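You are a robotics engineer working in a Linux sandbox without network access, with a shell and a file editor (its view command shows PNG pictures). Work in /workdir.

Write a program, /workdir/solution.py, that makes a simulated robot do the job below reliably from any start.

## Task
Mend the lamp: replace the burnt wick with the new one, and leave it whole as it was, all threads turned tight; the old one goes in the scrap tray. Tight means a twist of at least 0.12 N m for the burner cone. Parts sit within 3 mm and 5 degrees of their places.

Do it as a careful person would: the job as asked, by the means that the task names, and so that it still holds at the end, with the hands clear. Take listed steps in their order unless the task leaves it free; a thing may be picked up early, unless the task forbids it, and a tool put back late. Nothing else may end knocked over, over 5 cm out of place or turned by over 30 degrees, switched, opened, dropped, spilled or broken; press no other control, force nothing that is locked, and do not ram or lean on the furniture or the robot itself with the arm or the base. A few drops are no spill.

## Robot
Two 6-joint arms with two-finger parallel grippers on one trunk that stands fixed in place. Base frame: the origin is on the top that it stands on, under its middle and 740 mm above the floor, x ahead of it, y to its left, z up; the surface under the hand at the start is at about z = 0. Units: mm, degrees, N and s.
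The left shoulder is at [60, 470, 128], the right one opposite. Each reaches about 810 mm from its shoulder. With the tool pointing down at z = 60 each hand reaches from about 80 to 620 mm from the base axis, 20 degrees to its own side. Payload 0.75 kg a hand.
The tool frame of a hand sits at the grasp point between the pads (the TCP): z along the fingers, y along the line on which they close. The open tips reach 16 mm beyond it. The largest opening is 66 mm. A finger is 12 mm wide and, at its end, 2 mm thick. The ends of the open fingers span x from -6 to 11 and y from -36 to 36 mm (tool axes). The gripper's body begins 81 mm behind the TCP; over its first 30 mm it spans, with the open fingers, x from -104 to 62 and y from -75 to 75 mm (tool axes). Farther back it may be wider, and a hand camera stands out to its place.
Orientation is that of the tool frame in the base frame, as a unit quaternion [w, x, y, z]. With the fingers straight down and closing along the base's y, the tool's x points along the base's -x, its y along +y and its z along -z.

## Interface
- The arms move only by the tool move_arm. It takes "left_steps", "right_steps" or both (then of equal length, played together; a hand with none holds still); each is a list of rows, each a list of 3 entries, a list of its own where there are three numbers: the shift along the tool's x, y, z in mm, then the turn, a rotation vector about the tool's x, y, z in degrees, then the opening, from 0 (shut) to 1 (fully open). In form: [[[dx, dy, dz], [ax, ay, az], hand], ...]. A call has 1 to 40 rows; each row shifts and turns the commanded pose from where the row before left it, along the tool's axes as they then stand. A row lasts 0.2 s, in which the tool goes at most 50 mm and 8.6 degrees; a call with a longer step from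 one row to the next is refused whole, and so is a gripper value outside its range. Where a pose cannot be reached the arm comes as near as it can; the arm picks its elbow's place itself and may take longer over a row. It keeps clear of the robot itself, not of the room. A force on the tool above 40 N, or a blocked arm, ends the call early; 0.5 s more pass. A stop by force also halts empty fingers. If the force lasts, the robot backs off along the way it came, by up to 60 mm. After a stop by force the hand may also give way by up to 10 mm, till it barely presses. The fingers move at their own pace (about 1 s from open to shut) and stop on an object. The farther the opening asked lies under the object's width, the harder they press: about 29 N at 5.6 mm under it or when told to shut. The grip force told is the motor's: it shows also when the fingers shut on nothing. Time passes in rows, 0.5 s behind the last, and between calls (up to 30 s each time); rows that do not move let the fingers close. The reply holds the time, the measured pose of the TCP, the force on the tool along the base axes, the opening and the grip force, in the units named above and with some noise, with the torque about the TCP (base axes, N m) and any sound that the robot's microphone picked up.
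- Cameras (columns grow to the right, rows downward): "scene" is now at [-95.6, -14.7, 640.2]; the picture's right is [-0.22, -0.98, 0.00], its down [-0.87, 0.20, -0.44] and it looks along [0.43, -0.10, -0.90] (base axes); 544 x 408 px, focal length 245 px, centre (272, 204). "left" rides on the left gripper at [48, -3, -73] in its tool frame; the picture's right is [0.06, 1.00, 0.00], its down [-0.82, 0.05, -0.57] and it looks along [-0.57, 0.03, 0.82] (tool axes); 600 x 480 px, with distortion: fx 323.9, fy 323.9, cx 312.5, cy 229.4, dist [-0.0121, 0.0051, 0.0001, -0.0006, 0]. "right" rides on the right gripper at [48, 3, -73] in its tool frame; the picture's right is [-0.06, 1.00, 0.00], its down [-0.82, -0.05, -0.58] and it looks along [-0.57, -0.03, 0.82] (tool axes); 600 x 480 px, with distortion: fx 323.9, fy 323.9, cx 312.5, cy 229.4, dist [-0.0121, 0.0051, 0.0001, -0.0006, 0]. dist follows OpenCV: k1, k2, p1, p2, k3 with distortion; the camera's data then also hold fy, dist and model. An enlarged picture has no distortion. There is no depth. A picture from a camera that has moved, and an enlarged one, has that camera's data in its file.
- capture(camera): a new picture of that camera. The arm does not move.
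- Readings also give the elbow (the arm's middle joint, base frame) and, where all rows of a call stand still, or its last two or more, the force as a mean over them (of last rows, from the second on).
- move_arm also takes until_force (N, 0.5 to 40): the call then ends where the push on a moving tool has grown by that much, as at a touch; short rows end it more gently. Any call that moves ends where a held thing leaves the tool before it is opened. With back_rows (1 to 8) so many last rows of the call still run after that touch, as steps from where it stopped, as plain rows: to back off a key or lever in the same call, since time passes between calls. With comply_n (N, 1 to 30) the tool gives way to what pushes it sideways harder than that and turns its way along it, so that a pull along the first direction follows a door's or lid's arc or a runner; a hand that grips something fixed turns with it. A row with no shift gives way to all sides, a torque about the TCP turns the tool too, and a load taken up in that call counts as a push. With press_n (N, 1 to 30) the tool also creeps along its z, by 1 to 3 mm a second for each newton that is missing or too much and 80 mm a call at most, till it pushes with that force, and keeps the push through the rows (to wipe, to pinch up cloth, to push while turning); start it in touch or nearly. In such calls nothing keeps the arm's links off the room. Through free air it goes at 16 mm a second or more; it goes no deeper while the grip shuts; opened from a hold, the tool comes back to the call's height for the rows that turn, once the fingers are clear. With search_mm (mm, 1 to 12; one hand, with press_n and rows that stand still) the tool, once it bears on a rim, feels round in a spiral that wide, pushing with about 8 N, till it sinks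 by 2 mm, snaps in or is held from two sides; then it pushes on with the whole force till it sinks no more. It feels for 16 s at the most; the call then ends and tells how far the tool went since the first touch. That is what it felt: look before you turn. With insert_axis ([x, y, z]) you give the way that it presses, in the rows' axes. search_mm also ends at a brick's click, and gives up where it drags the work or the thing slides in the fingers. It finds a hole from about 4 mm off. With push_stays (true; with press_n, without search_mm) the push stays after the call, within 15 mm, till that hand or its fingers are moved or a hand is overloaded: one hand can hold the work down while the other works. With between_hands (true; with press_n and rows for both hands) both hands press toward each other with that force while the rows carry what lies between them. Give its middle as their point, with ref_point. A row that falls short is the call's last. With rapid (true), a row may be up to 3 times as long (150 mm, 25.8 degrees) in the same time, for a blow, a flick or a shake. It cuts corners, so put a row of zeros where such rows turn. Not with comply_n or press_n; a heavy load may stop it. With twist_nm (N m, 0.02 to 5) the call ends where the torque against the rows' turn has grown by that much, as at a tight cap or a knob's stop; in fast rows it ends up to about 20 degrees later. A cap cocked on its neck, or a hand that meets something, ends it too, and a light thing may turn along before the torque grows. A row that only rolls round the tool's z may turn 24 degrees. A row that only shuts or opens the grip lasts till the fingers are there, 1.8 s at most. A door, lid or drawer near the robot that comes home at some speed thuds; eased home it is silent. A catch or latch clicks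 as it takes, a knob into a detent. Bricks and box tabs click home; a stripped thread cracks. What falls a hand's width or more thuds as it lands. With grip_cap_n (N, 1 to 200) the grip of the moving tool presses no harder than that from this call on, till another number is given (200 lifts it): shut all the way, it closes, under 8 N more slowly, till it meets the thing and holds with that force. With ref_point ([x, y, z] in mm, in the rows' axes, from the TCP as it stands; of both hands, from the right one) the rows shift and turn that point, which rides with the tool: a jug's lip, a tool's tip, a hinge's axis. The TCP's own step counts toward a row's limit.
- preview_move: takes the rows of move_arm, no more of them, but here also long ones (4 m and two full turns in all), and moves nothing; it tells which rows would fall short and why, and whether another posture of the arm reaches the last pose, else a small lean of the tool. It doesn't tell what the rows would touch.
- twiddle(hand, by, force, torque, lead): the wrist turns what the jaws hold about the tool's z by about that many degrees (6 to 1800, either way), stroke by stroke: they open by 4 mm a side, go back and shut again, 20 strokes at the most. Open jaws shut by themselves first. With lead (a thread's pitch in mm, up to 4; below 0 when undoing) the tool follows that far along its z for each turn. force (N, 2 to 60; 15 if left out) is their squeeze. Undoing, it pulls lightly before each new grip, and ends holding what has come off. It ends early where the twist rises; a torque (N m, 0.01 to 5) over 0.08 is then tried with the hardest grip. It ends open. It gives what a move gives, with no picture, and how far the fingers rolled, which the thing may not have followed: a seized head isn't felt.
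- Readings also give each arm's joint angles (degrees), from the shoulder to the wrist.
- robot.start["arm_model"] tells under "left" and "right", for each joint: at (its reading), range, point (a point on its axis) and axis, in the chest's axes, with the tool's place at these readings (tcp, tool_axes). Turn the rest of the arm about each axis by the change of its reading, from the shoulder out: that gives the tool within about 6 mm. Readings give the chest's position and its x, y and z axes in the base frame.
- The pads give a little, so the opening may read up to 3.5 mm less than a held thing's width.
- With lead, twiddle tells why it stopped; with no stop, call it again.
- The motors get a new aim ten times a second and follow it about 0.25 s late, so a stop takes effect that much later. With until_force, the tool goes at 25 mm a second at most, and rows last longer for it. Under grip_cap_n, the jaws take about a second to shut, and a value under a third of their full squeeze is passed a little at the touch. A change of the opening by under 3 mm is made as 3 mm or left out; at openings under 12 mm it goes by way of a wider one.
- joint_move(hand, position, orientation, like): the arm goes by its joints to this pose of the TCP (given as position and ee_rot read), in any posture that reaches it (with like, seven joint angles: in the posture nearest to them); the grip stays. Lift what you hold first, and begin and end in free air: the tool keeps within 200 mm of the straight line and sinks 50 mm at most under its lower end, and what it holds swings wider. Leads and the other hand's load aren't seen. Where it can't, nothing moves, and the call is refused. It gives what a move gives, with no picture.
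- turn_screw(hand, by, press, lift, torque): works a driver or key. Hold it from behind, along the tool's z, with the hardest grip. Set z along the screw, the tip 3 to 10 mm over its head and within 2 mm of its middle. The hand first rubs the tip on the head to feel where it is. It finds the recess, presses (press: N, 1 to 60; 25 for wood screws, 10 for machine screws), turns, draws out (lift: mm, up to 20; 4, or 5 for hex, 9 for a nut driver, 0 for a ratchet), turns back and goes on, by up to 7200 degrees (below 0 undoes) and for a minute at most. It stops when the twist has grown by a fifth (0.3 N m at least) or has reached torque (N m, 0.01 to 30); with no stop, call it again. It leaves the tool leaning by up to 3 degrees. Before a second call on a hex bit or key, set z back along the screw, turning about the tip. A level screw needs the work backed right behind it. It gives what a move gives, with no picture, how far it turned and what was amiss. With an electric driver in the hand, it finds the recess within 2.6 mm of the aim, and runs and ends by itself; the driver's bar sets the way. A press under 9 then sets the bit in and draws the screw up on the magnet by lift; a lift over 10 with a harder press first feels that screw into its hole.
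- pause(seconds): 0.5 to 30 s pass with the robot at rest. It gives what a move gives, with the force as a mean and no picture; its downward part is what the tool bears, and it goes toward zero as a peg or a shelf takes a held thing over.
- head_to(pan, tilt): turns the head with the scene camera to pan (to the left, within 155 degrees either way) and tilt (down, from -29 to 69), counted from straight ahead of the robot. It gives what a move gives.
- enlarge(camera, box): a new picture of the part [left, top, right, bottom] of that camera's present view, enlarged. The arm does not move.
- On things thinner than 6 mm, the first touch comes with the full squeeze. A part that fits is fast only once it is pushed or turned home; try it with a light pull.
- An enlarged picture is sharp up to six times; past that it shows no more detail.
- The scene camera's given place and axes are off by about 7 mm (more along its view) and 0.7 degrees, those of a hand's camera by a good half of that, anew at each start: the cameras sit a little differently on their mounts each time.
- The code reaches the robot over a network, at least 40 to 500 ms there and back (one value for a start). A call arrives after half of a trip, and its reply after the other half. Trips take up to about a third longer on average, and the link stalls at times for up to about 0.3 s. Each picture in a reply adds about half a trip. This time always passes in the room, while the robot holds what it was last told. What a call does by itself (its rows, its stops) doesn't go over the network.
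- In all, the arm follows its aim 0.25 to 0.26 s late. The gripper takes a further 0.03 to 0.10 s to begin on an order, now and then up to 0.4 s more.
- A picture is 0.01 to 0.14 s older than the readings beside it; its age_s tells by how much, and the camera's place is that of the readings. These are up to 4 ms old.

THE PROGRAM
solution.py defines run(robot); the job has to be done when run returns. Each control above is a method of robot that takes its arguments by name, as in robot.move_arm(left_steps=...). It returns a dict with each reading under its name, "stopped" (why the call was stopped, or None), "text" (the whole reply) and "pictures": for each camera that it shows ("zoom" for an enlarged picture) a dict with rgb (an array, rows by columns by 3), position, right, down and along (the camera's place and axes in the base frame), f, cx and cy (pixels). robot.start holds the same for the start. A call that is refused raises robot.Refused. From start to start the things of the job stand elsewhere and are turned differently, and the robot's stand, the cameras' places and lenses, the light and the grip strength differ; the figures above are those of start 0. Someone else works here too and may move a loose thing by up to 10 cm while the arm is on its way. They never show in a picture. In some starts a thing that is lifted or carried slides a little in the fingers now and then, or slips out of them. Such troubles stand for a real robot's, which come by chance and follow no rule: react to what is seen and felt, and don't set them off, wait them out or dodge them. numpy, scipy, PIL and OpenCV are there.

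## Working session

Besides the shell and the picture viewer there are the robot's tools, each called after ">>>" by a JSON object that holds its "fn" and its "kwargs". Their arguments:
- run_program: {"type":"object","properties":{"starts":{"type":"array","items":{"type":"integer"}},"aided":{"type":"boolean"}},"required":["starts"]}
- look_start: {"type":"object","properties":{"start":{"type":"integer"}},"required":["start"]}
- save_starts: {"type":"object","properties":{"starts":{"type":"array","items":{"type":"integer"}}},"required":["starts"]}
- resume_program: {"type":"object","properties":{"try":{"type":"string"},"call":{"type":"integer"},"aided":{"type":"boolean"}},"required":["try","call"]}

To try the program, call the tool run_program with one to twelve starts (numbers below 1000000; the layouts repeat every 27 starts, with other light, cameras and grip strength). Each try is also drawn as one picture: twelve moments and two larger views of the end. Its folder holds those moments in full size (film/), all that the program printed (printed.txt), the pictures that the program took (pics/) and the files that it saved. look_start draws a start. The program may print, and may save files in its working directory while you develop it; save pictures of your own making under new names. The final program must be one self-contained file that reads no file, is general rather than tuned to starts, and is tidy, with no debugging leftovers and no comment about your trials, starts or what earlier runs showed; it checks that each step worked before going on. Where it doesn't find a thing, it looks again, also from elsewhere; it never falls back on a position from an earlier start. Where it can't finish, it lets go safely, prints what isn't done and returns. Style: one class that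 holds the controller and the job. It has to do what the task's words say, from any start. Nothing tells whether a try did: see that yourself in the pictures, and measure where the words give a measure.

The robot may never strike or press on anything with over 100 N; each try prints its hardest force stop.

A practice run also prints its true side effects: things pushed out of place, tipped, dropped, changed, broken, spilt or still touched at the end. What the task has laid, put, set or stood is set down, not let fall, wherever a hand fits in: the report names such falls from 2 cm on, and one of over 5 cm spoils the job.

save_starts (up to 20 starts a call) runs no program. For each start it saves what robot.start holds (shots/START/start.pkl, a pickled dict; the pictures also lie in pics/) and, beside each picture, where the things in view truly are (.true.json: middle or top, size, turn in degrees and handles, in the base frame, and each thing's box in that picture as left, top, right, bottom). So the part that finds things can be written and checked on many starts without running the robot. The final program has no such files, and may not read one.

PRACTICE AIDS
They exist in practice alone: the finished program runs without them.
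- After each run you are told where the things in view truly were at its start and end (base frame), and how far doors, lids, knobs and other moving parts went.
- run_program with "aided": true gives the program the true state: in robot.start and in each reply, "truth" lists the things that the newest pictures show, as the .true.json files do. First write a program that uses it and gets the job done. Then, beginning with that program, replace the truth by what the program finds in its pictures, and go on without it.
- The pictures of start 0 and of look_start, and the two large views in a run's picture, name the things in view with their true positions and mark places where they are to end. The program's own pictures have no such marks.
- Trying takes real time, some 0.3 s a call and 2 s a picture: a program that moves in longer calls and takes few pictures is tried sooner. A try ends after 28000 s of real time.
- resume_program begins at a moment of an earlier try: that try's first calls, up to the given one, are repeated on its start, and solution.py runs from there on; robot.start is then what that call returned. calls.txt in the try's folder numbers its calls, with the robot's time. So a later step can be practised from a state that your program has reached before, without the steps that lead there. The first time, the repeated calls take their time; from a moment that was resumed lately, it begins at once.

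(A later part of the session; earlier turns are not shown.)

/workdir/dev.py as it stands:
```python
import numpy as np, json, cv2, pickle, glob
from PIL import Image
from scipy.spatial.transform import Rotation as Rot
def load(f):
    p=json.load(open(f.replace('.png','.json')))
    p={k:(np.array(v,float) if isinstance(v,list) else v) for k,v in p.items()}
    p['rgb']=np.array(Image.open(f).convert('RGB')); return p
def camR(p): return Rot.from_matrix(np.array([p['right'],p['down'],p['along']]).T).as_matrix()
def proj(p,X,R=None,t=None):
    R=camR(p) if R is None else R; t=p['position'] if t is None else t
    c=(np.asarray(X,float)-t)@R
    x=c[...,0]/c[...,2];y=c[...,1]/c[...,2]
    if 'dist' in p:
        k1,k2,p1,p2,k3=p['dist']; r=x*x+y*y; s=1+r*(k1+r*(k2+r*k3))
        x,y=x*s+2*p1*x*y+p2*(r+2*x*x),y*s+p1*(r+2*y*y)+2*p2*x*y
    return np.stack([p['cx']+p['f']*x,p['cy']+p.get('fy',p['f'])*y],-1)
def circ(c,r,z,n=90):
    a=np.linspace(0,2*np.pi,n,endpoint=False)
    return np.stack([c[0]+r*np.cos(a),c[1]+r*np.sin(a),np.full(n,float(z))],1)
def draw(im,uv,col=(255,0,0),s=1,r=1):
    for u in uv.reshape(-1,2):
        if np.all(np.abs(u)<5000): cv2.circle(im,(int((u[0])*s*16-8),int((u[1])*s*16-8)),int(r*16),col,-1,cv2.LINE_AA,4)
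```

View /workdir/pics/a.png

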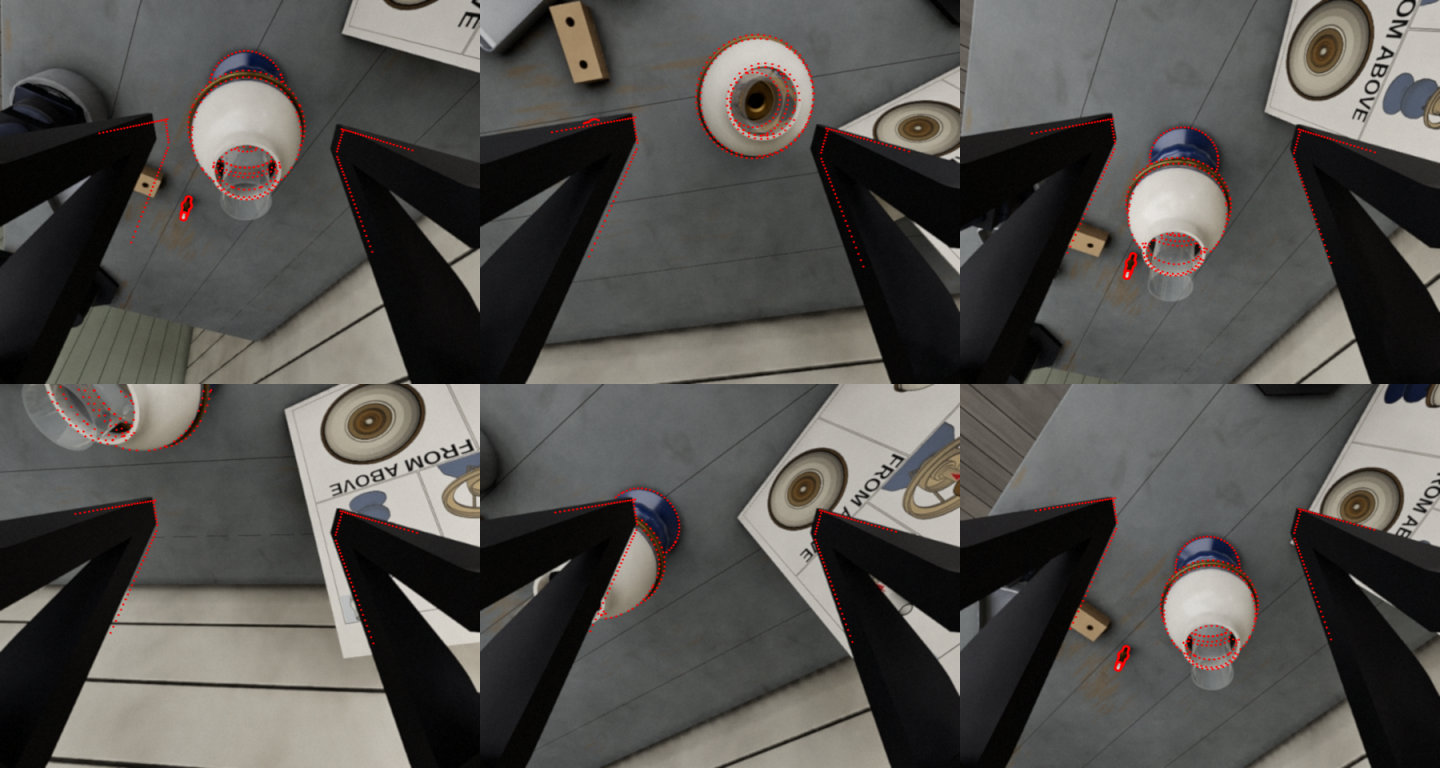

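```bash
cd /workdir; ls -la; cat build.py; wc -l src/*.py
```

```text
total 160
drwxr-xr-x  7 agent agent  4096 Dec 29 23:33 .
drwxr-xr-x 22 root  root   4096 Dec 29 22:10 ..
-rw-r--r--  1 agent agent   786 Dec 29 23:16 an1.py
-rw-r--r--  1 agent agent  2035 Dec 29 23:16 an2.py
-rw-r--r--  1 agent agent   526 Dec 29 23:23 an3.py
-rw-r--r--  1 agent agent  4232 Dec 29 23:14 ba.py
-rw-r--r--  1 agent agent   236 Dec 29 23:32 build.py
-rw-r--r--  1 agent agent 30436 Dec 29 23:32 core.py
-rw-r--r--  1 agent agent  1155 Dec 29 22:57 dev.py
-rw-r--r--  1 agent agent  2006 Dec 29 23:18 exp.py
-rw-r--r--  1 agent agent  2957 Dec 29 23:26 f1.pkl
-rw-r--r--  1 agent agent  1549 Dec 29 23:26 f1.py
-rw-r--r--  1 agent agent  4011 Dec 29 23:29 f2.py
-rw-r--r--  1 agent agent  1366 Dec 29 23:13 kin.py
-rw-r--r--  1 agent agent   552 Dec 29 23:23 kin2.py
-rw-r--r--  1 agent agent  2356 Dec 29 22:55 lib0.py
-rw-r--r--  1 agent agent   668 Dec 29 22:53 mont.py
-rw-r--r--  1 agent agent   375 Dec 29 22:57 o1.py
-rw-r--r--  1 agent agent  3008 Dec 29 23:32 off0.pkl
-rw-r--r--  1 agent agent  3489 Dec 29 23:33 off27.pkl
drwxr-xr-x  2 agent agent  4096 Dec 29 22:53 pics
drwxr-xr-x 13 agent agent  4096 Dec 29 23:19 runs
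drwxr-xr-x 42 agent agent  4096 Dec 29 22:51 shots
-rw-r--r--  1 agent agent  4403 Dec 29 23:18 solution.py
drwxr-xr-x  2 agent agent  4096 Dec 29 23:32 src
drwxr-xr-x  3 agent agent  4096 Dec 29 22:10 start0
-rw-r--r--  1 agent agent  1605 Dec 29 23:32 t1.py
-rw-r--r--  1 agent agent   785 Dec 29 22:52 tab.py
-rw-r--r--  1 agent agent  6929 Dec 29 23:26 vis0.py
import sys,glob
src=''.join(open(f).read() for f in sorted(glob.glob('src/*.py')))
open('core.py','w').write(src)
if len(sys.argv)>1: open('solution.py','w').write(src+''.join('\n\n'+open(f).read() for f in sys.argv[1:] if f!='final'))
   49 src/a_head.py
  156 src/b_motion.py
  318 src/c_vision.py
   19 src/e_job.py
  542 total
```

```bash
cd /workdir; cat src/a_head.py src/b_motion.py
```

```text
"""Replace the burnt wick of an oil lamp with a two-armed robot.

Shade, chimney and burner cone are taken off and stood on the table, the burnt
wick goes into the scrap tray, the new one into the socket, and the lamp is put
together again. The arms' readings are some degrees off, so outlines of the
parts are fitted to the pictures, and one Kalman filter learns both where the
parts are and how arms and cameras err. Units: mm, N, s; angles in degrees.
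"""
from types import SimpleNamespace

import cv2
import numpy as np
from scipy.spatial.transform import Rotation

HANDS = ("left", "right")
UP = np.array([0.0, 0.0, 1.0])

# The arm: links, safe joint ranges, and how far a command must lead a joint.
UPPER_ARM, UPPER_ARM_BEND, FOREARM, HAND = 305.84, 11.218, 300.0, 199.7
JOINT_LOW = np.array([-170.0, -70.0, 20.0, -110.0, 15.0, -165.0])
JOINT_HIGH = np.array([170.0, 66.0, 165.0, 110.0, 122.0, 165.0])
FRICTION_LEAD = np.array([0.16, 0.68, 0.42, 0.14, 0.22, 0.2])
WEIGHT_LEAD = np.array([0.0, -0.5, 0.1, 0.0, -0.15, 0.0])
FULL_OPENING = 66.0

# Turned parts as profiles of (radius, height, surface up to this point).
BASE = [
    [(0, 0, ""), (52, 0, "blue"), (52, 6.3, "blue"), (43, 10.6, "blue"), (21, 18.6, "blue"),
     (16.7, 28, "blue"), (20.3, 38, "blue"), (40.4, 46.6, "blue"), (46, 54, "blue"),
     (45.5, 71, "blue"), (40, 78.6, "blue"), (17.7, 91, "blue"), (16.7, 96, "blue"),
     (16, 107.6, "brass"), (26.5, 108, "brass"), (26.5, 122, "brass"), (0, 122, "brass")],
    [(46, 124, ""), (57, 124, "brass"), (57, 134, "brass"), (55, 134, "brass"),
     (55, 127, "brass"), (46, 127, "brass"), (46, 124, "brass")]]
SHADE = [
    [(52, 0, ""), (52, 12.6, "white"), (51, 23, "white"), (48.9, 32, "white"), (44, 43, "white"),
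     (36.7, 52.7, "white"), (28.5, 59.5, "white"), (26, 63, "white"), (26, 76, "white"),
     (23.6, 76, "white"), (23.6, 75.5, "plain"), (50, 10, "plain")]]
WICK = [
    [(0, 0, ""), (5, 0, "brass"), (5, 18, "brass"), (8.5, 18, "brass"), (8.5, 21, "brass"),
     (6, 21, "brass"), (6, 42, "brass"), (4.6, 42, "brass"), (4.6, 52, "white"), (0, 52, "white")]]

# How a surface differs from the table in brightness and warmth.
TINT = {"plain": (0, 0), "white": (4.5, 0.5), "brass": (-0.7, 5.5), "blue": (-1.5, -4),
        "dark": (-5, 0), "wood": (3, 3.5), "glass": (1, 0)}


class LampMender:
    """Moves the arms, watches the parts and does the job."""

    # ------------------------------------------------------------- kinematics

    @staticmethod
    def about(axis, degrees):
        """Rotation matrices about the x, y or z axis (0, 1, 2)."""
        angle = np.radians(degrees)
        i, j = (axis + 1) % 3, (axis + 2) % 3
        matrix = np.zeros(np.shape(angle) + (3, 3))
        matrix[..., axis, axis] = 1
        matrix[..., i, i] = matrix[..., j, j] = np.cos(angle)
        matrix[..., j, i], matrix[..., i, j] = np.sin(angle), -np.sin(angle)
        return matrix

    @staticmethod
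    def turned(vector):
        """Rotation matrix of a rotation vector."""
        return cv2.Rodrigues(np.radians(np.asarray(vector, float)))[0]

    def links(self, hand, joints):
        """Elbow, wrist, grasp point and tool axes for (arrays of) joint angles."""
        q = np.moveaxis(np.asarray(joints, float), -1, 0)
        waist = self.about(2, q[0])
        elbow = self.shoulder[hand] + UPPER_ARM * (waist @ self.about(1, q[1] + UPPER_ARM_BEND))[..., 2]
        forearm = waist @ self.about(1, q[1] + q[2])
        wrist = elbow + FOREARM * forearm[..., 2]
        axes = forearm @ self.about(2, q[3]) @ self.about(1, q[4]) @ self.about(2, q[5])
        return elbow, wrist, wrist + HAND * axes[..., 2], axes

    def solve(self, hand, point, axes):
        """Joint angles for (arrays of) tool poses; NaN where out of reach."""
        wrist = point - HAND * axes[..., 2] - self.shoulder[hand]
        span = np.linalg.norm(wrist, axis=-1)
        lean = np.arccos(wrist[..., 2] / span)
        with np.errstate(invalid="ignore"):
            upper = lean - np.arccos((span ** 2 + UPPER_ARM ** 2 - FOREARM ** 2) / (2 * span * UPPER_ARM))
            fore = lean + np.arccos((span ** 2 + FOREARM ** 2 - UPPER_ARM ** 2) / (2 * span * FOREARM))
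            waist, upper, fore = np.degrees([np.arctan2(wrist[..., 1], wrist[..., 0]), upper, fore])
            rest = self.about(1, -fore) @ self.about(2, -waist) @ axes
            roll, pitch, spin = np.degrees([np.arctan2(rest[..., 1, 2], rest[..., 0, 2]),
                                            np.arccos(rest[..., 2, 2]),
                                            np.arctan2(rest[..., 2, 1], -rest[..., 2, 0])])
        upper = upper - UPPER_ARM_BEND
        return np.stack([waist, upper, fore - upper, roll, pitch, spin], -1)

    def pointing_down(self, heading, lean=0.0):
        """Tool axes with the camera looking toward heading and the fingers leaning that way."""
        return self.about(2, heading) @ self.about(1, 180 - np.asarray(lean, float))

    def offsets(self, hand, state=None):
        """What has to be added to a hand's joint readings to get the true angles."""
        return (self.state if state is None else state)[self.slot[hand]][:6]

    def tool(self, hand, joints=None, state=None):
        """True grasp point and tool axes, by default as the hand stands now."""
        joints = self.joints[hand] if joints is None else joints
        return self.links(hand, joints + self.offsets(hand, state))[2:]

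    def joints_for(self, hand, point, axes):
        """Joint readings at which the tool truly has this pose."""
        return self.solve(hand, point, axes) - self.offsets(hand)

    @staticmethod
    def within_range(joints, slack=0.0):
        return np.all((joints > JOINT_LOW - slack) & (joints < JOINT_HIGH + slack), axis=-1)

    # ----------------------------------------------------------------- motion

    def take_in(self, reply):
        """Keep the readings of a reply."""
        self.reading = reply
        for hand in HANDS:
            w, x, y, z = reply[hand + "_ee_rot"]
            self.joints[hand] = self.solve(hand, np.array(reply[hand + "_position"], float),
                                           Rotation.from_quat([x, y, z, w]).as_matrix())
        return reply

    def width(self, hand):
        return self.reading[hand + "_grip_width"]

    def play(self, hand, commands, **options):
        """Send commanded joint angles as rows; tell whether they all ran."""
        rows = []
        point, axes = self.links(hand, self.command[hand])[2:]
        for next_point, next_axes in zip(*self.links(hand, commands)[2:]):
            turn = Rotation.from_matrix(axes.T @ next_axes).as_rotvec(degrees=True)
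            pieces = int(max(np.linalg.norm(next_point - point) / 48, np.linalg.norm(turn) / 8.4)) + 1
            shift = (next_point - point) / pieces
            for _ in range(pieces):
                rows.append([(axes.T @ shift).tolist(), (turn / pieces).tolist(), self.opening[hand]])
                axes = axes @ self.turned(turn / pieces)
            point, axes = next_point, next_axes
        self.command[hand] = commands[-1]
        for first in range(0, len(rows), 40):
            reply = self.take_in(self.robot.move_arm(**{hand + "_steps": rows[first:first + 40]}, **options))
            if reply["stopped"] or "out of reach" in reply["text"]:
                self.command[hand] = self.joints[hand] + WEIGHT_LEAD
                return False
        return True

    def follow(self, hand, path, free=True, gain=1.0, rest=1, **options):
        """Lead the joints along a path of readings, making up for their friction.

        After a move through free air the lead is known again, so the record of
        the commanded pose is set from the readings; in touch it is left alone.
        """
        commands, before = [], self.joints[hand] if free else self.goal[hand]
        lead = self.command[hand] - before
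        for joints in path:
            moving = np.abs(joints - before) > 0.025
            self.way[hand] = np.where(moving, np.sign(joints - before), self.way[hand])
            full = WEIGHT_LEAD + FRICTION_LEAD * self.way[hand]
            lead = np.where(moving, lead + gain * (full - lead), lead)
            before = np.where(moving, joints, before)
            commands.append(joints + lead)
        self.goal[hand] = path[-1]
        done = self.play(hand, np.array(commands + commands[-1:] * rest), **options)
        if free or not done:
            self.command[hand] = self.joints[hand] + (WEIGHT_LEAD + FRICTION_LEAD * self.way[hand]) * done
            self.goal[hand] = self.joints[hand]
        return done

    @staticmethod
    def easing(steps):
        """Shares of a way at which rows end: at least that many, slow at both ends."""
        count = int(np.ceil(steps)) + 2
        speed = np.minimum(np.minimum(np.arange(count) + 1, count - np.arange(count)), 3)
        return np.cumsum(speed) / speed.sum()

    def straight(self, hand, point, axes, step, start=None):
        """Joint readings along a straight line to a true pose."""
        from_point, from_axes = self.tool(hand, start)
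        turn = Rotation.from_matrix(axes @ from_axes.T).as_rotvec(degrees=True)
        shares = self.easing(max(np.linalg.norm(point - from_point) / step, np.linalg.norm(turn) / 5))
        path = self.joints_for(hand, from_point + np.outer(shares, point - from_point),
                               Rotation.from_rotvec(np.outer(shares, turn), degrees=True).as_matrix() @ from_axes)
        if not self.within_range(path, 3.5).all():
            raise RuntimeError(f"the {hand} hand cannot reach where it has to go")
        return path

    def move(self, hand, point, axes=None, step=15.0, within=None, tip=(0, 0, 0)):
        """Go straight to a true pose, and correct till the tip is within so many mm."""
        axes = self.tool(hand)[1] if axes is None else axes
        done = self.follow(hand, self.straight(hand, point, axes, step))
        for _ in range(4 if within and done else 0):
            now_point, now_axes = self.tool(hand)
            if np.linalg.norm(now_point - point + (now_axes - axes) @ tip) < within:
                break
            self.follow(hand, [self.joints_for(hand, point, axes)], gain=0.8)
        return done

    def fingers(self, hand, opening, **options):
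        """Open or shut the fingers to so many mm and tell how wide they stand."""
        self.opening[hand] = float(np.clip(opening / FULL_OPENING, 0, 1))
        self.play(hand, np.array([self.command[hand]] * 3), **options)
        return self.width(hand)
```

```bash
cd /workdir; cat src/c_vision.py src/e_job.py; cat t1.py
```

```text
    # ------------------------------------------------------------- estimation

    def track(self, name, mean, sigma):
        """Give a name six or more numbers in the filter, forgetting what was known of it."""
        if name not in self.slot:
            self.slot[name] = np.arange(len(self.state), len(self.state) + len(mean))
            self.state = np.r_[self.state, mean]
            self.covariance = np.pad(self.covariance, (0, len(mean)))
        slot = self.slot[name]
        self.state[slot] = mean
        self.covariance[slot, :] = self.covariance[:, slot] = 0
        self.doubt(name, sigma)

    def doubt(self, name, sigma):
        slot = self.slot[name][:len(sigma)]
        self.covariance[slot, slot] += np.square(sigma)

    def put(self, name, point, axes=None, hand=None, sigma=(10, 10, 0.1, 0.05, 0.05, 0)):
        """Record a thing at a pose in the base frame, or in a hand's tool frame."""
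        self.things[name] = SimpleNamespace(axes=np.eye(3) if axes is None else axes, hand=hand)
        self.track(name, np.r_[point, 0, 0, 0], sigma)

    def local_pose(self, name, state=None):
        numbers = (self.state if state is None else state)[self.slot[name]]
        return numbers[:3], self.turned(numbers[3:]) @ self.things[name].axes

    def pose(self, name, state=None):
        """A thing's origin and axes in the base frame."""
        point, axes = self.local_pose(name, state)
        if self.things[name].hand:
            tool_point, tool_axes = self.tool(self.things[name].hand, state=state)
            return tool_point + tool_axes @ point, tool_axes @ axes
        return point.copy(), axes

    def where(self, name):
        return self.pose(name)[0]

    def eye(self, view, state=None):
        """True place and axes of the camera that took a view."""
        error = (self.state if state is None else state)[self.slot[view.camera]][-6:]
        if view.camera == "scene":
            return view.point + error[:3], self.turned(error[3:]) @ view.axes
        point, axes = self.tool(view.camera, state=state)
        mount_point, mount_axes = self.mount[view.camera]
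        return point + axes @ (mount_point + error[:3]), axes @ self.turned(error[3:]) @ mount_axes

    # ---------------------------------------------------------------- pictures

    def view_of(self, camera, picture):
        """A picture with its lens, and its brightness and warmth as two channels."""
        root = np.sqrt(picture["rgb"].astype(np.float32) + 4)
        tint = np.dstack([root.mean(2), root[..., 0] - root[..., 2]])
        return SimpleNamespace(
            camera=camera, tint=cv2.GaussianBlur(tint, (0, 0), 0.8), slopes={},
            size=np.array(tint.shape[1::-1]), point=np.array(picture["position"], float),
            axes=Rotation.from_matrix(np.array([picture[k] for k in ("right", "down", "along")]).T).as_matrix(),
            focal=np.array([picture["f"], picture.get("fy", picture["f"])]),
            centre=np.array([picture["cx"], picture["cy"]]) - 0.5, lens=picture.get("dist", np.zeros(5)))

    def snap(self, camera):
        if camera in HANDS:
            moved = np.abs(self.joints[camera] - self.last_look[camera]).max()
            self.last_look[camera] = self.joints[camera]
            self.doubt(camera, np.full(6, min(0.03 + 0.006 * moved, 0.2)))
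        return self.view_of(camera, self.robot.capture(camera=camera)["pictures"][camera])

    @staticmethod
    def pixels(view, points):
        """Where points, given in the camera's frame, show in the picture."""
        flat = np.clip(points[..., :2] / np.maximum(points[..., 2:], 1.0), -3, 3)
        x, y = flat[..., 0], flat[..., 1]
        k1, k2, p1, p2, k3 = view.lens
        r2 = x * x + y * y
        radial = 1 + r2 * (k1 + r2 * (k2 + r2 * k3))
        bent = np.stack([x * radial + 2 * p1 * x * y + p2 * (r2 + 2 * x * x),
                         y * radial + 2 * p2 * x * y + p1 * (r2 + 2 * y * y)], -1)
        return view.centre + view.focal * bent

    def project(self, view, name, points, state=None):
        """Where points of a thing, given in its own frame, show in the picture."""
        eye_point, eye_axes = self.eye(view, state)
        point, axes = self.tool(view.camera, state=state) if name == "fingers" else self.pose(name, state)
        return self.pixels(view, (points @ axes.T + point - eye_point) @ eye_axes)

    # ---------------------------------------------------------------- outlines

    def finger_corners(self, hand, side):
        """Four corners along the outline of a finger, as its camera sees it."""
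        y = self.width(hand) / 2
        return np.array([(15.96, y + 8.85, -13.3), (9.055, y - 1.5, 16.7), (9.055, y, 16.7),
                         (-1.8, y, 16.82), (-9.27, y, -28.18)]) * (1, side, 1)

    def in_sight(self, view, spots):
        """Which picture points lie inside the frame and beside the fingers."""
        seen = np.all((spots > 3) & (spots < view.size - 4), axis=-1)
        for side in (1, -1) if view.camera in HANDS else ():
            back, _, top, tip, root = self.project(view, "fingers", self.finger_corners(view.camera, side))
            shape = np.float32([top + 9 * (back - top), top, tip, tip + 9 * (root - tip)])
            seen &= [cv2.pointPolygonTest(shape, (float(x), float(y)), True) < -3 for x, y in spots]
        return seen

    @staticmethod
    def cast(bands, eye, rays):
        """First band of a turned part that each ray meets, and after how many ray lengths."""
        r0, z0, r1, z1 = bands.T
        rise = np.where(np.abs(z1 - z0) < 0.01, 0.01, z1 - z0)
        slope = (r1 - r0) / rise
        radius, growth = r0 + slope * (eye[2] - z0), slope * rays[:, 2:]
        a = (rays[:, :2] ** 2).sum(1, keepdims=True) - growth ** 2
        b = (rays[:, :2] @ eye[:2])[:, None] - radius * growth
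        square = b * b - a * (eye[:2] @ eye[:2] - radius ** 2)
        reach = np.full(a.shape, 1e6)
        for sign in (1, -1):
            t = (sign * np.sqrt(np.abs(square)) - b) / (a + 1e-12)
            share = (eye[2] + t * rays[:, 2:] - z0) / rise
            reach = np.where((square >= 0) & (t > 0) & (share >= 0) & (share <= 1) & (t < reach), t, reach)
        return reach.argmin(1), reach.min(1)

    def bands(self, name):
        """The conical bands of a turned thing, with their surfaces."""
        pairs = [pair for line in self.shapes[name] for pair in zip(line, line[1:])]
        return np.array([a[:2] + b[:2] for a, b in pairs], float), [b[2] for _, b in pairs]

    def contours(self, name, eye, spacing):
        """Points and tangents of all rims and flanks that may show as edges from an eye."""
        bands, surfaces = self.bands(name)
        points, tangents = [], []
        facing = []
        for (r0, z0, r1, z1), surface in zip(bands, surfaces):
            facing.append(lambda angle, r=r0, z=z0, dr=r1 - r0, dz=z1 - z0:
                          dz * (eye[0] * np.cos(angle) + eye[1] * np.sin(angle) - r) > dr * (eye[2] - z))
            cosine = (r0 + (r1 - r0) * (eye[2] - z0) / (z1 - z0 + 1e-9)) / (np.hypot(*eye[:2]) + 1e-9)
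            for sign in (1, -1) if abs(cosine) < 1 else ():
                angle = np.arctan2(eye[1], eye[0]) + sign * np.arccos(cosine)
                ends = np.array([(r * np.cos(angle), r * np.sin(angle), z) for r, z in ((r0, z0), (r1, z1))])
                length = np.linalg.norm(ends[1] - ends[0])
                count = int(length / spacing) + 1
                points.append(ends[0] + np.outer((np.arange(count) + 0.5) / count, ends[1] - ends[0]))
                tangents.append(np.tile((ends[1] - ends[0]) / length, (count, 1)))
        for k, band in enumerate(bands):
            joined = k + 1 < len(bands) and np.array_equal(bands[k + 1, :2], band[2:])
            opens = k == 0 or not np.array_equal(bands[k - 1, 2:], band[:2])
            for (r, z), inner in [(band[2:], joined)] + [(band[:2], False)] * opens:
                angle = np.linspace(0, 2 * np.pi, int(2 * np.pi * r / spacing) + 8 * (r > 0), endpoint=False)
                if inner and surfaces[k] == surfaces[k + 1]:
                    angle = angle[facing[k](angle) != facing[k + 1](angle)]
                points.append(np.c_[r * np.cos(angle), r * np.sin(angle), np.full(len(angle), z)])
                tangents.append(np.c_[-np.sin(angle), np.cos(angle), 0 * angle])
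        return np.vstack(points), np.vstack(tangents)

    def surfaces_met(self, name, eye, rays):
        """Surface and distance at which rays from the eye first meet a turned thing.

        Glass counts only on the thing whose outline is being drawn.
        """
        met, nearest = np.full(len(rays), "plain", object), np.full(len(rays), 1e6)
        for other in self.things.keys() & self.shapes.keys():
            bands, surfaces = self.bands(other)
            solid = np.array([other == name or not s.startswith("glass") for s in surfaces])
            if solid.any():
                point, axes = self.pose(other)
                band, reach = self.cast(bands[solid], (eye - point) @ axes, rays @ axes)
                met = np.where(reach < nearest, np.array(surfaces, object)[solid][band], met)
                nearest = np.minimum(reach, nearest)
        return met, nearest

    def outline(self, view, name):
        """The edges that a thing should show: points, tangents and the change in tint across them."""
        if name in self.wires or name == "fingers":
            points, tangents, steps = self.wire_outline(view, name)
        else:
            eye = self.eye(view)[0]
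            point, axes = self.pose(name)
            size = self.bands(name)[0].max()
            spacing = min(5 * np.linalg.norm(eye - point) / view.focal[0], size / 25)
            points, tangents = self.contours(name, (eye - point) @ axes, max(spacing, size / 60))
            rays = points @ axes.T + point - eye
            distance = np.linalg.norm(rays, axis=1, keepdims=True)
            aside = np.cross(rays, tangents @ axes.T)
            aside *= 0.12 / (np.linalg.norm(aside, axis=1, keepdims=True) + 1e-9)
            (back, back_at), (front, front_at) = (self.surfaces_met(name, eye, (rays + s * aside) / distance)
                                                  for s in (-1, 1))
            gaps = np.array([back_at, front_at]) - distance.T
            keep = (gaps.max(0) > -1.5) & (gaps.min(0) > -5) & (gaps.min(0) < 5) & (back != front)
            steps = np.array([np.subtract(TINT[b.split()[0]], TINT[a.split()[0]]) for a, b in zip(back, front)])
            points, tangents, steps = points[keep], tangents[keep], steps[keep]
        if name != "fingers":
            seen = self.in_sight(view, self.project(view, name, points))
            points, tangents, steps = points[seen], tangents[seen], steps[seen]
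        return SimpleNamespace(name=name, points=points, tangents=tangents,
                               steps=steps / np.maximum(np.linalg.norm(steps, axis=1, keepdims=True), 1e-6))

    def wire_outline(self, view, name):
        """Edges given as straight lines: (from, to, points, change in tint from left to right)."""
        lines = self.wires.get(name, [])
        for side in (1, -1) if name == "fingers" else ():
            back, thin, top, tip, root = self.finger_corners(view.camera, side)
            lines = lines + [(a, b, n, (-side, 0)) for a, b, n in ((back, thin, 25), (top, tip, 8), (tip, root, 25))]
        points, tangents, steps = [], [], []
        for a, b, count, step in lines:
            along = np.subtract(b, a)
            points += [a + share * along for share in (np.arange(count) + 1) / (count + 1)]
            tangents += [along / np.linalg.norm(along)] * count
            steps += [step] * count
        return np.array(points), np.array(tangents), np.array(steps, float)

    def on_picture(self, view, edges, state=None):
        """Picture points of an outline and the unit normals there."""
        spots, ahead = self.project(view, edges.name, np.array([edges.points, edges.points + 0.01 * edges.tangents]), state)
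        along = ahead - spots
        return spots, along[:, ::-1] * (-1, 1) / (np.linalg.norm(along, axis=1, keepdims=True) + 1e-12)

    # ----------------------------------------------------------------- fitting

    @staticmethod
    def agreement(slope, steps):
        """How well slopes of tint bear out expected steps, from -1 to 1; no step expects any edge."""
        along = slope[..., 0] * steps[..., 0] + slope[..., 1] * steps[..., 1]
        strength = np.where(steps.any(-1), along, 0.5 * np.abs(slope[..., 0]))
        return strength, strength / (np.abs(strength) + 0.35)

    def best_shifts(self, view, edges, radius, count=1):
        """Shifts within a radius (pixels) that lay an outline best on the picture, with their scores."""
        spots, normals = self.on_picture(view, edges)
        signed = np.flatnonzero(edges.steps.any(1))
        if len(signed) < 8:
            return []
        stride = 2 if np.ptp(spots, axis=0).max() > 70 else 1
        if stride not in view.slopes:
            smooth = cv2.GaussianBlur(view.tint, (0, 0), 0.4 + 1.3 * (stride - 1))
            slopes = np.dstack([np.gradient(smooth, axis=1), np.gradient(smooth, axis=0)]) * stride
            view.slopes[stride] = np.pad(slopes, ((160, 160), (160, 160), (0, 0)))
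        shifts = np.arange(-int(min(radius, 150)), int(min(radius, 150)) + 1, stride)
        signed = signed[::len(signed) // 150 + 1]
        score = np.zeros((len(shifts), len(shifts)), np.float32)
        for k in signed:
            x, y = np.clip(np.round(spots[k]), 0, view.size - 1).astype(int) + 160 + shifts[0]
            window = view.slopes[stride][y:y + len(shifts) * stride:stride, x:x + len(shifts) * stride:stride]
            strength = window @ np.float32(np.outer(normals[k], edges.steps[k]).ravel())
            score += strength / (np.abs(strength) + 0.35) / len(signed)
        found = []
        for _ in range(count):
            row, column = np.unravel_index(score.argmax(), score.shape)
            found.append((score[row, column], np.array([shifts[column], shifts[row]], float)))
            score[max(row - 3, 0):row + 4, max(column - 3, 0):column + 4] = -1
        return found

    def nearest_edges(self, view, edges, spots, normals, spread):
        """For each outline point the offset to the likeliest edge along its normal, and its weight."""
        along = np.arange(-np.ceil(2.5 * spread) - 1, np.ceil(2.5 * spread) + 1.1, 0.5)
        line = np.float32(spots[:, None] + normals[:, None] * along[:, None])
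        tint = cv2.remap(view.tint, line, None, cv2.INTER_CUBIC, borderMode=cv2.BORDER_REPLICATE)
        strength, score = self.agreement(2 * np.gradient(tint, axis=1), edges.steps[:, None])
        peak = (strength[:, 1:-1] >= strength[:, 2:]) & (strength[:, 1:-1] > strength[:, :-2])
        weight = peak * np.maximum(score[:, 1:-1], 0) * np.exp(-0.5 * (along[1:-1] / spread) ** 2)
        row, best = np.arange(len(spots)), weight.argmax(1)
        before, top, after = (strength[row, best + k] for k in range(3))
        offset = along[best + 1] + 0.25 * (before - after) / np.minimum(before + after - 2 * top, -1e-6)
        return np.clip(offset, along[0], along[-1]), weight[row, best]

    def fit(self, view, edges, shift, loose):
        """Lay an outline on the picture's edges, starting from a shift.

        The thing's pose is given the extra doubt `loose`. Returns the quality of
        the fit and its normal equations, without changing the filter.
        """
        own = self.slot.get(edges.name, np.zeros(0, int))
        free = np.r_[self.slot[view.camera], own]
        prior = self.covariance[np.ix_(free, free)] + np.diag(np.r_[np.zeros(len(free) - len(own)), np.square(loose)])
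        state = self.state.copy()
        aim = self.on_picture(view, edges)[0] + shift
        for round_, spread in enumerate((2, 2, 3, 2.5, 2, 1.5, 1.2, 1, 1, 1)):
            spots, normals = self.on_picture(view, edges, state)
            if round_ < 2:
                offset, weight = ((aim - spots) * normals).sum(1), np.ones(len(spots))
            else:
                offset, weight = self.nearest_edges(view, edges, spots, normals, spread)
            if round_ in (0, 2, 6):
                slope = np.zeros((len(spots), len(free)))
                for column, index in enumerate(free):
                    nudged = state.copy()
                    nudged[index] += 0.01
                    slope[:, column] = ((self.project(view, edges.name, edges.points, nudged) - spots) * normals).sum(1) * 100
            weighted = slope.T * weight / (0.4 * spread) ** 2 * min(1.0, 60 / len(spots))
            matrix = weighted @ slope
            vector = weighted @ (offset + slope @ (state - self.state)[free])
            gain = np.linalg.solve(np.eye(len(free)) + matrix @ prior, vector)
            state[free] = self.state[free] + prior @ gain
        strain = gain @ prior @ gain
        return SimpleNamespace(quality=weight[edges.steps.any(1)].mean(), strain=strain, state=state, free=free,
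                               matrix=matrix, vector=vector, evidence=vector @ prior @ gain)

    def adopt(self, name, found, loose):
        """Put a fit into the filter; a thing that is clearly not where it was has moved."""
        free, unit = found.free, np.eye(len(found.free))
        prior = self.covariance[np.ix_(free, free)]
        unmoved = found.vector @ prior @ np.linalg.solve(unit + found.matrix @ prior, found.vector)
        if found.evidence - unmoved > 12:
            self.doubt(name, loose)
        gain = self.covariance[:, free] @ np.linalg.inv(unit + found.matrix @ self.covariance[np.ix_(free, free)])
        self.state = self.state + gain @ found.vector
        self.covariance = self.covariance - gain @ found.matrix @ self.covariance[free]
        self.covariance = (self.covariance + self.covariance.T) / 2

    def measure(self, view, name, radius=25, loose=(15, 15, 0, 0, 0, 0), least=0.4):
        """Fit a thing near where it is believed to be; tell whether it was seen."""
        loose = () if name == "fingers" else loose
        edges = self.outline(view, name)
        if edges.steps.any(1).sum() < 20:
            return False
        fits = [self.fit(view, edges, shift, loose) for _, shift in self.best_shifts(view, edges, radius, 3)]
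        found = max(fits, key=lambda f: f.quality - 0.002 * f.strain)
        self.last_fit = found
        if found.quality < least or found.strain > 40:
            return False
        self.adopt(name, found, loose)
        return True

    def __init__(self, robot):
        self.robot = robot
        self.state, self.covariance, self.slot = np.zeros(0), np.zeros((0, 0)), {}
        self.things, self.shapes, self.wires = {}, {}, {}
        self.shoulder, self.mount, self.joints = {}, {}, {}
        for hand, side in zip(HANDS, (1, -1)):
            self.shoulder[hand] = np.add(robot.start["chest position"], robot.start["arm_model"][hand]["point"][1])
            lens_axes = np.array([(0.0599 * side, 0.9982, 0), (-0.8165, 0.049 * side, -0.5753), (-0.5743, 0.0344 * side, 0.818)])
            self.mount[hand] = np.array([47.85, -2.9 * side, -72.95]), Rotation.from_matrix(lens_axes.T).as_matrix()
            self.track(hand, np.zeros(12), [1, 1, 1.2, 2, 2.5, 2] + [3, 2.5, 4] + [0.3] * 3)
        self.track("scene", np.zeros(6), [5] * 3 + [0.5] * 3)
        self.take_in(robot.start)
        self.opening = {hand: 1.0 for hand in HANDS}
        self.way = {hand: np.zeros(6) for hand in HANDS}
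        self.command, self.goal, self.last_look = dict(self.joints), dict(self.joints), dict(self.joints)

    @staticmethod
    def raised(shape, height):
        return [[(r, z + height, surface) for r, z, surface in line] for line in shape]
from core import *
import dev,pickle,glob,time,sys
from vis0 import tile
np.set_printoptions(precision=2,suppress=True,linewidth=190)
class R: pass
def over(m,v,rgb,names):
    im=rgb.copy()
    for n in names:
        e=m.outline(v,n); uv=m.project(v,n,e.points)+.5; s=e.steps.any(1); dev.draw(im,uv[s],r=.7); dev.draw(im,uv[~s],(0,255,0),r=.7)
    return im
if __name__=='__main__':
  for st in(0,27):
    d=f'runs/007_start{st}';L=pickle.load(open(d+'/log.pkl','rb'));r=R();r.start=L[0];m=LampMender(r)
    fs=sorted(glob.glob(d+'/pics/*_left.png'));ns=[x['n'] for x in L if 'left' in x['pictures']]
    m.shapes['lamp']=BASE+m.raised(SHADE,127);m.shapes['wick']=WICK
    m.put('lamp',[213,139,0],sigma=[.3,.3,.1,.02,.02,0]);m.put('wick',[212,-83,0],sigma=[.3,.3,.1,.02,.02,0]);ims=[];out=[]
    for f,n in zip(fs,ns):
        m.take_in(L[max(0,n-1)]);p=dev.load(f);v=m.view_of('left',p);t=time.time()
        if n<3: print('fingers',m.measure(v,'fingers',30),m.last_fit.quality,m.state[6:12])
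        if n==0: continue
        m.doubt('left',np.full(6,.25))
        a=m.measure(v,'lamp',45);qa=m.last_fit.quality;b=a and m.measure(v,'wick',12)
        if a and b and qa>.5: out.append((m.joints['left'].copy(),m.offsets('left').copy(),m.covariance[:6,:6].copy()))
        if st==0 and n>30: print(n,a,round(qa,2),b,round(m.last_fit.quality,2),m.joints['left'].round(),m.offsets('left'),m.where('lamp')[:2],round(time.time()-t,2))
        if n in(2,44,62,86,100,110):ims.append(over(m,v,p['rgb'],['lamp','wick','fingers']))
    pickle.dump(out,open(f'off{st}.pkl','wb'))
    if st==0: tile(ims,3,s=.8)
```

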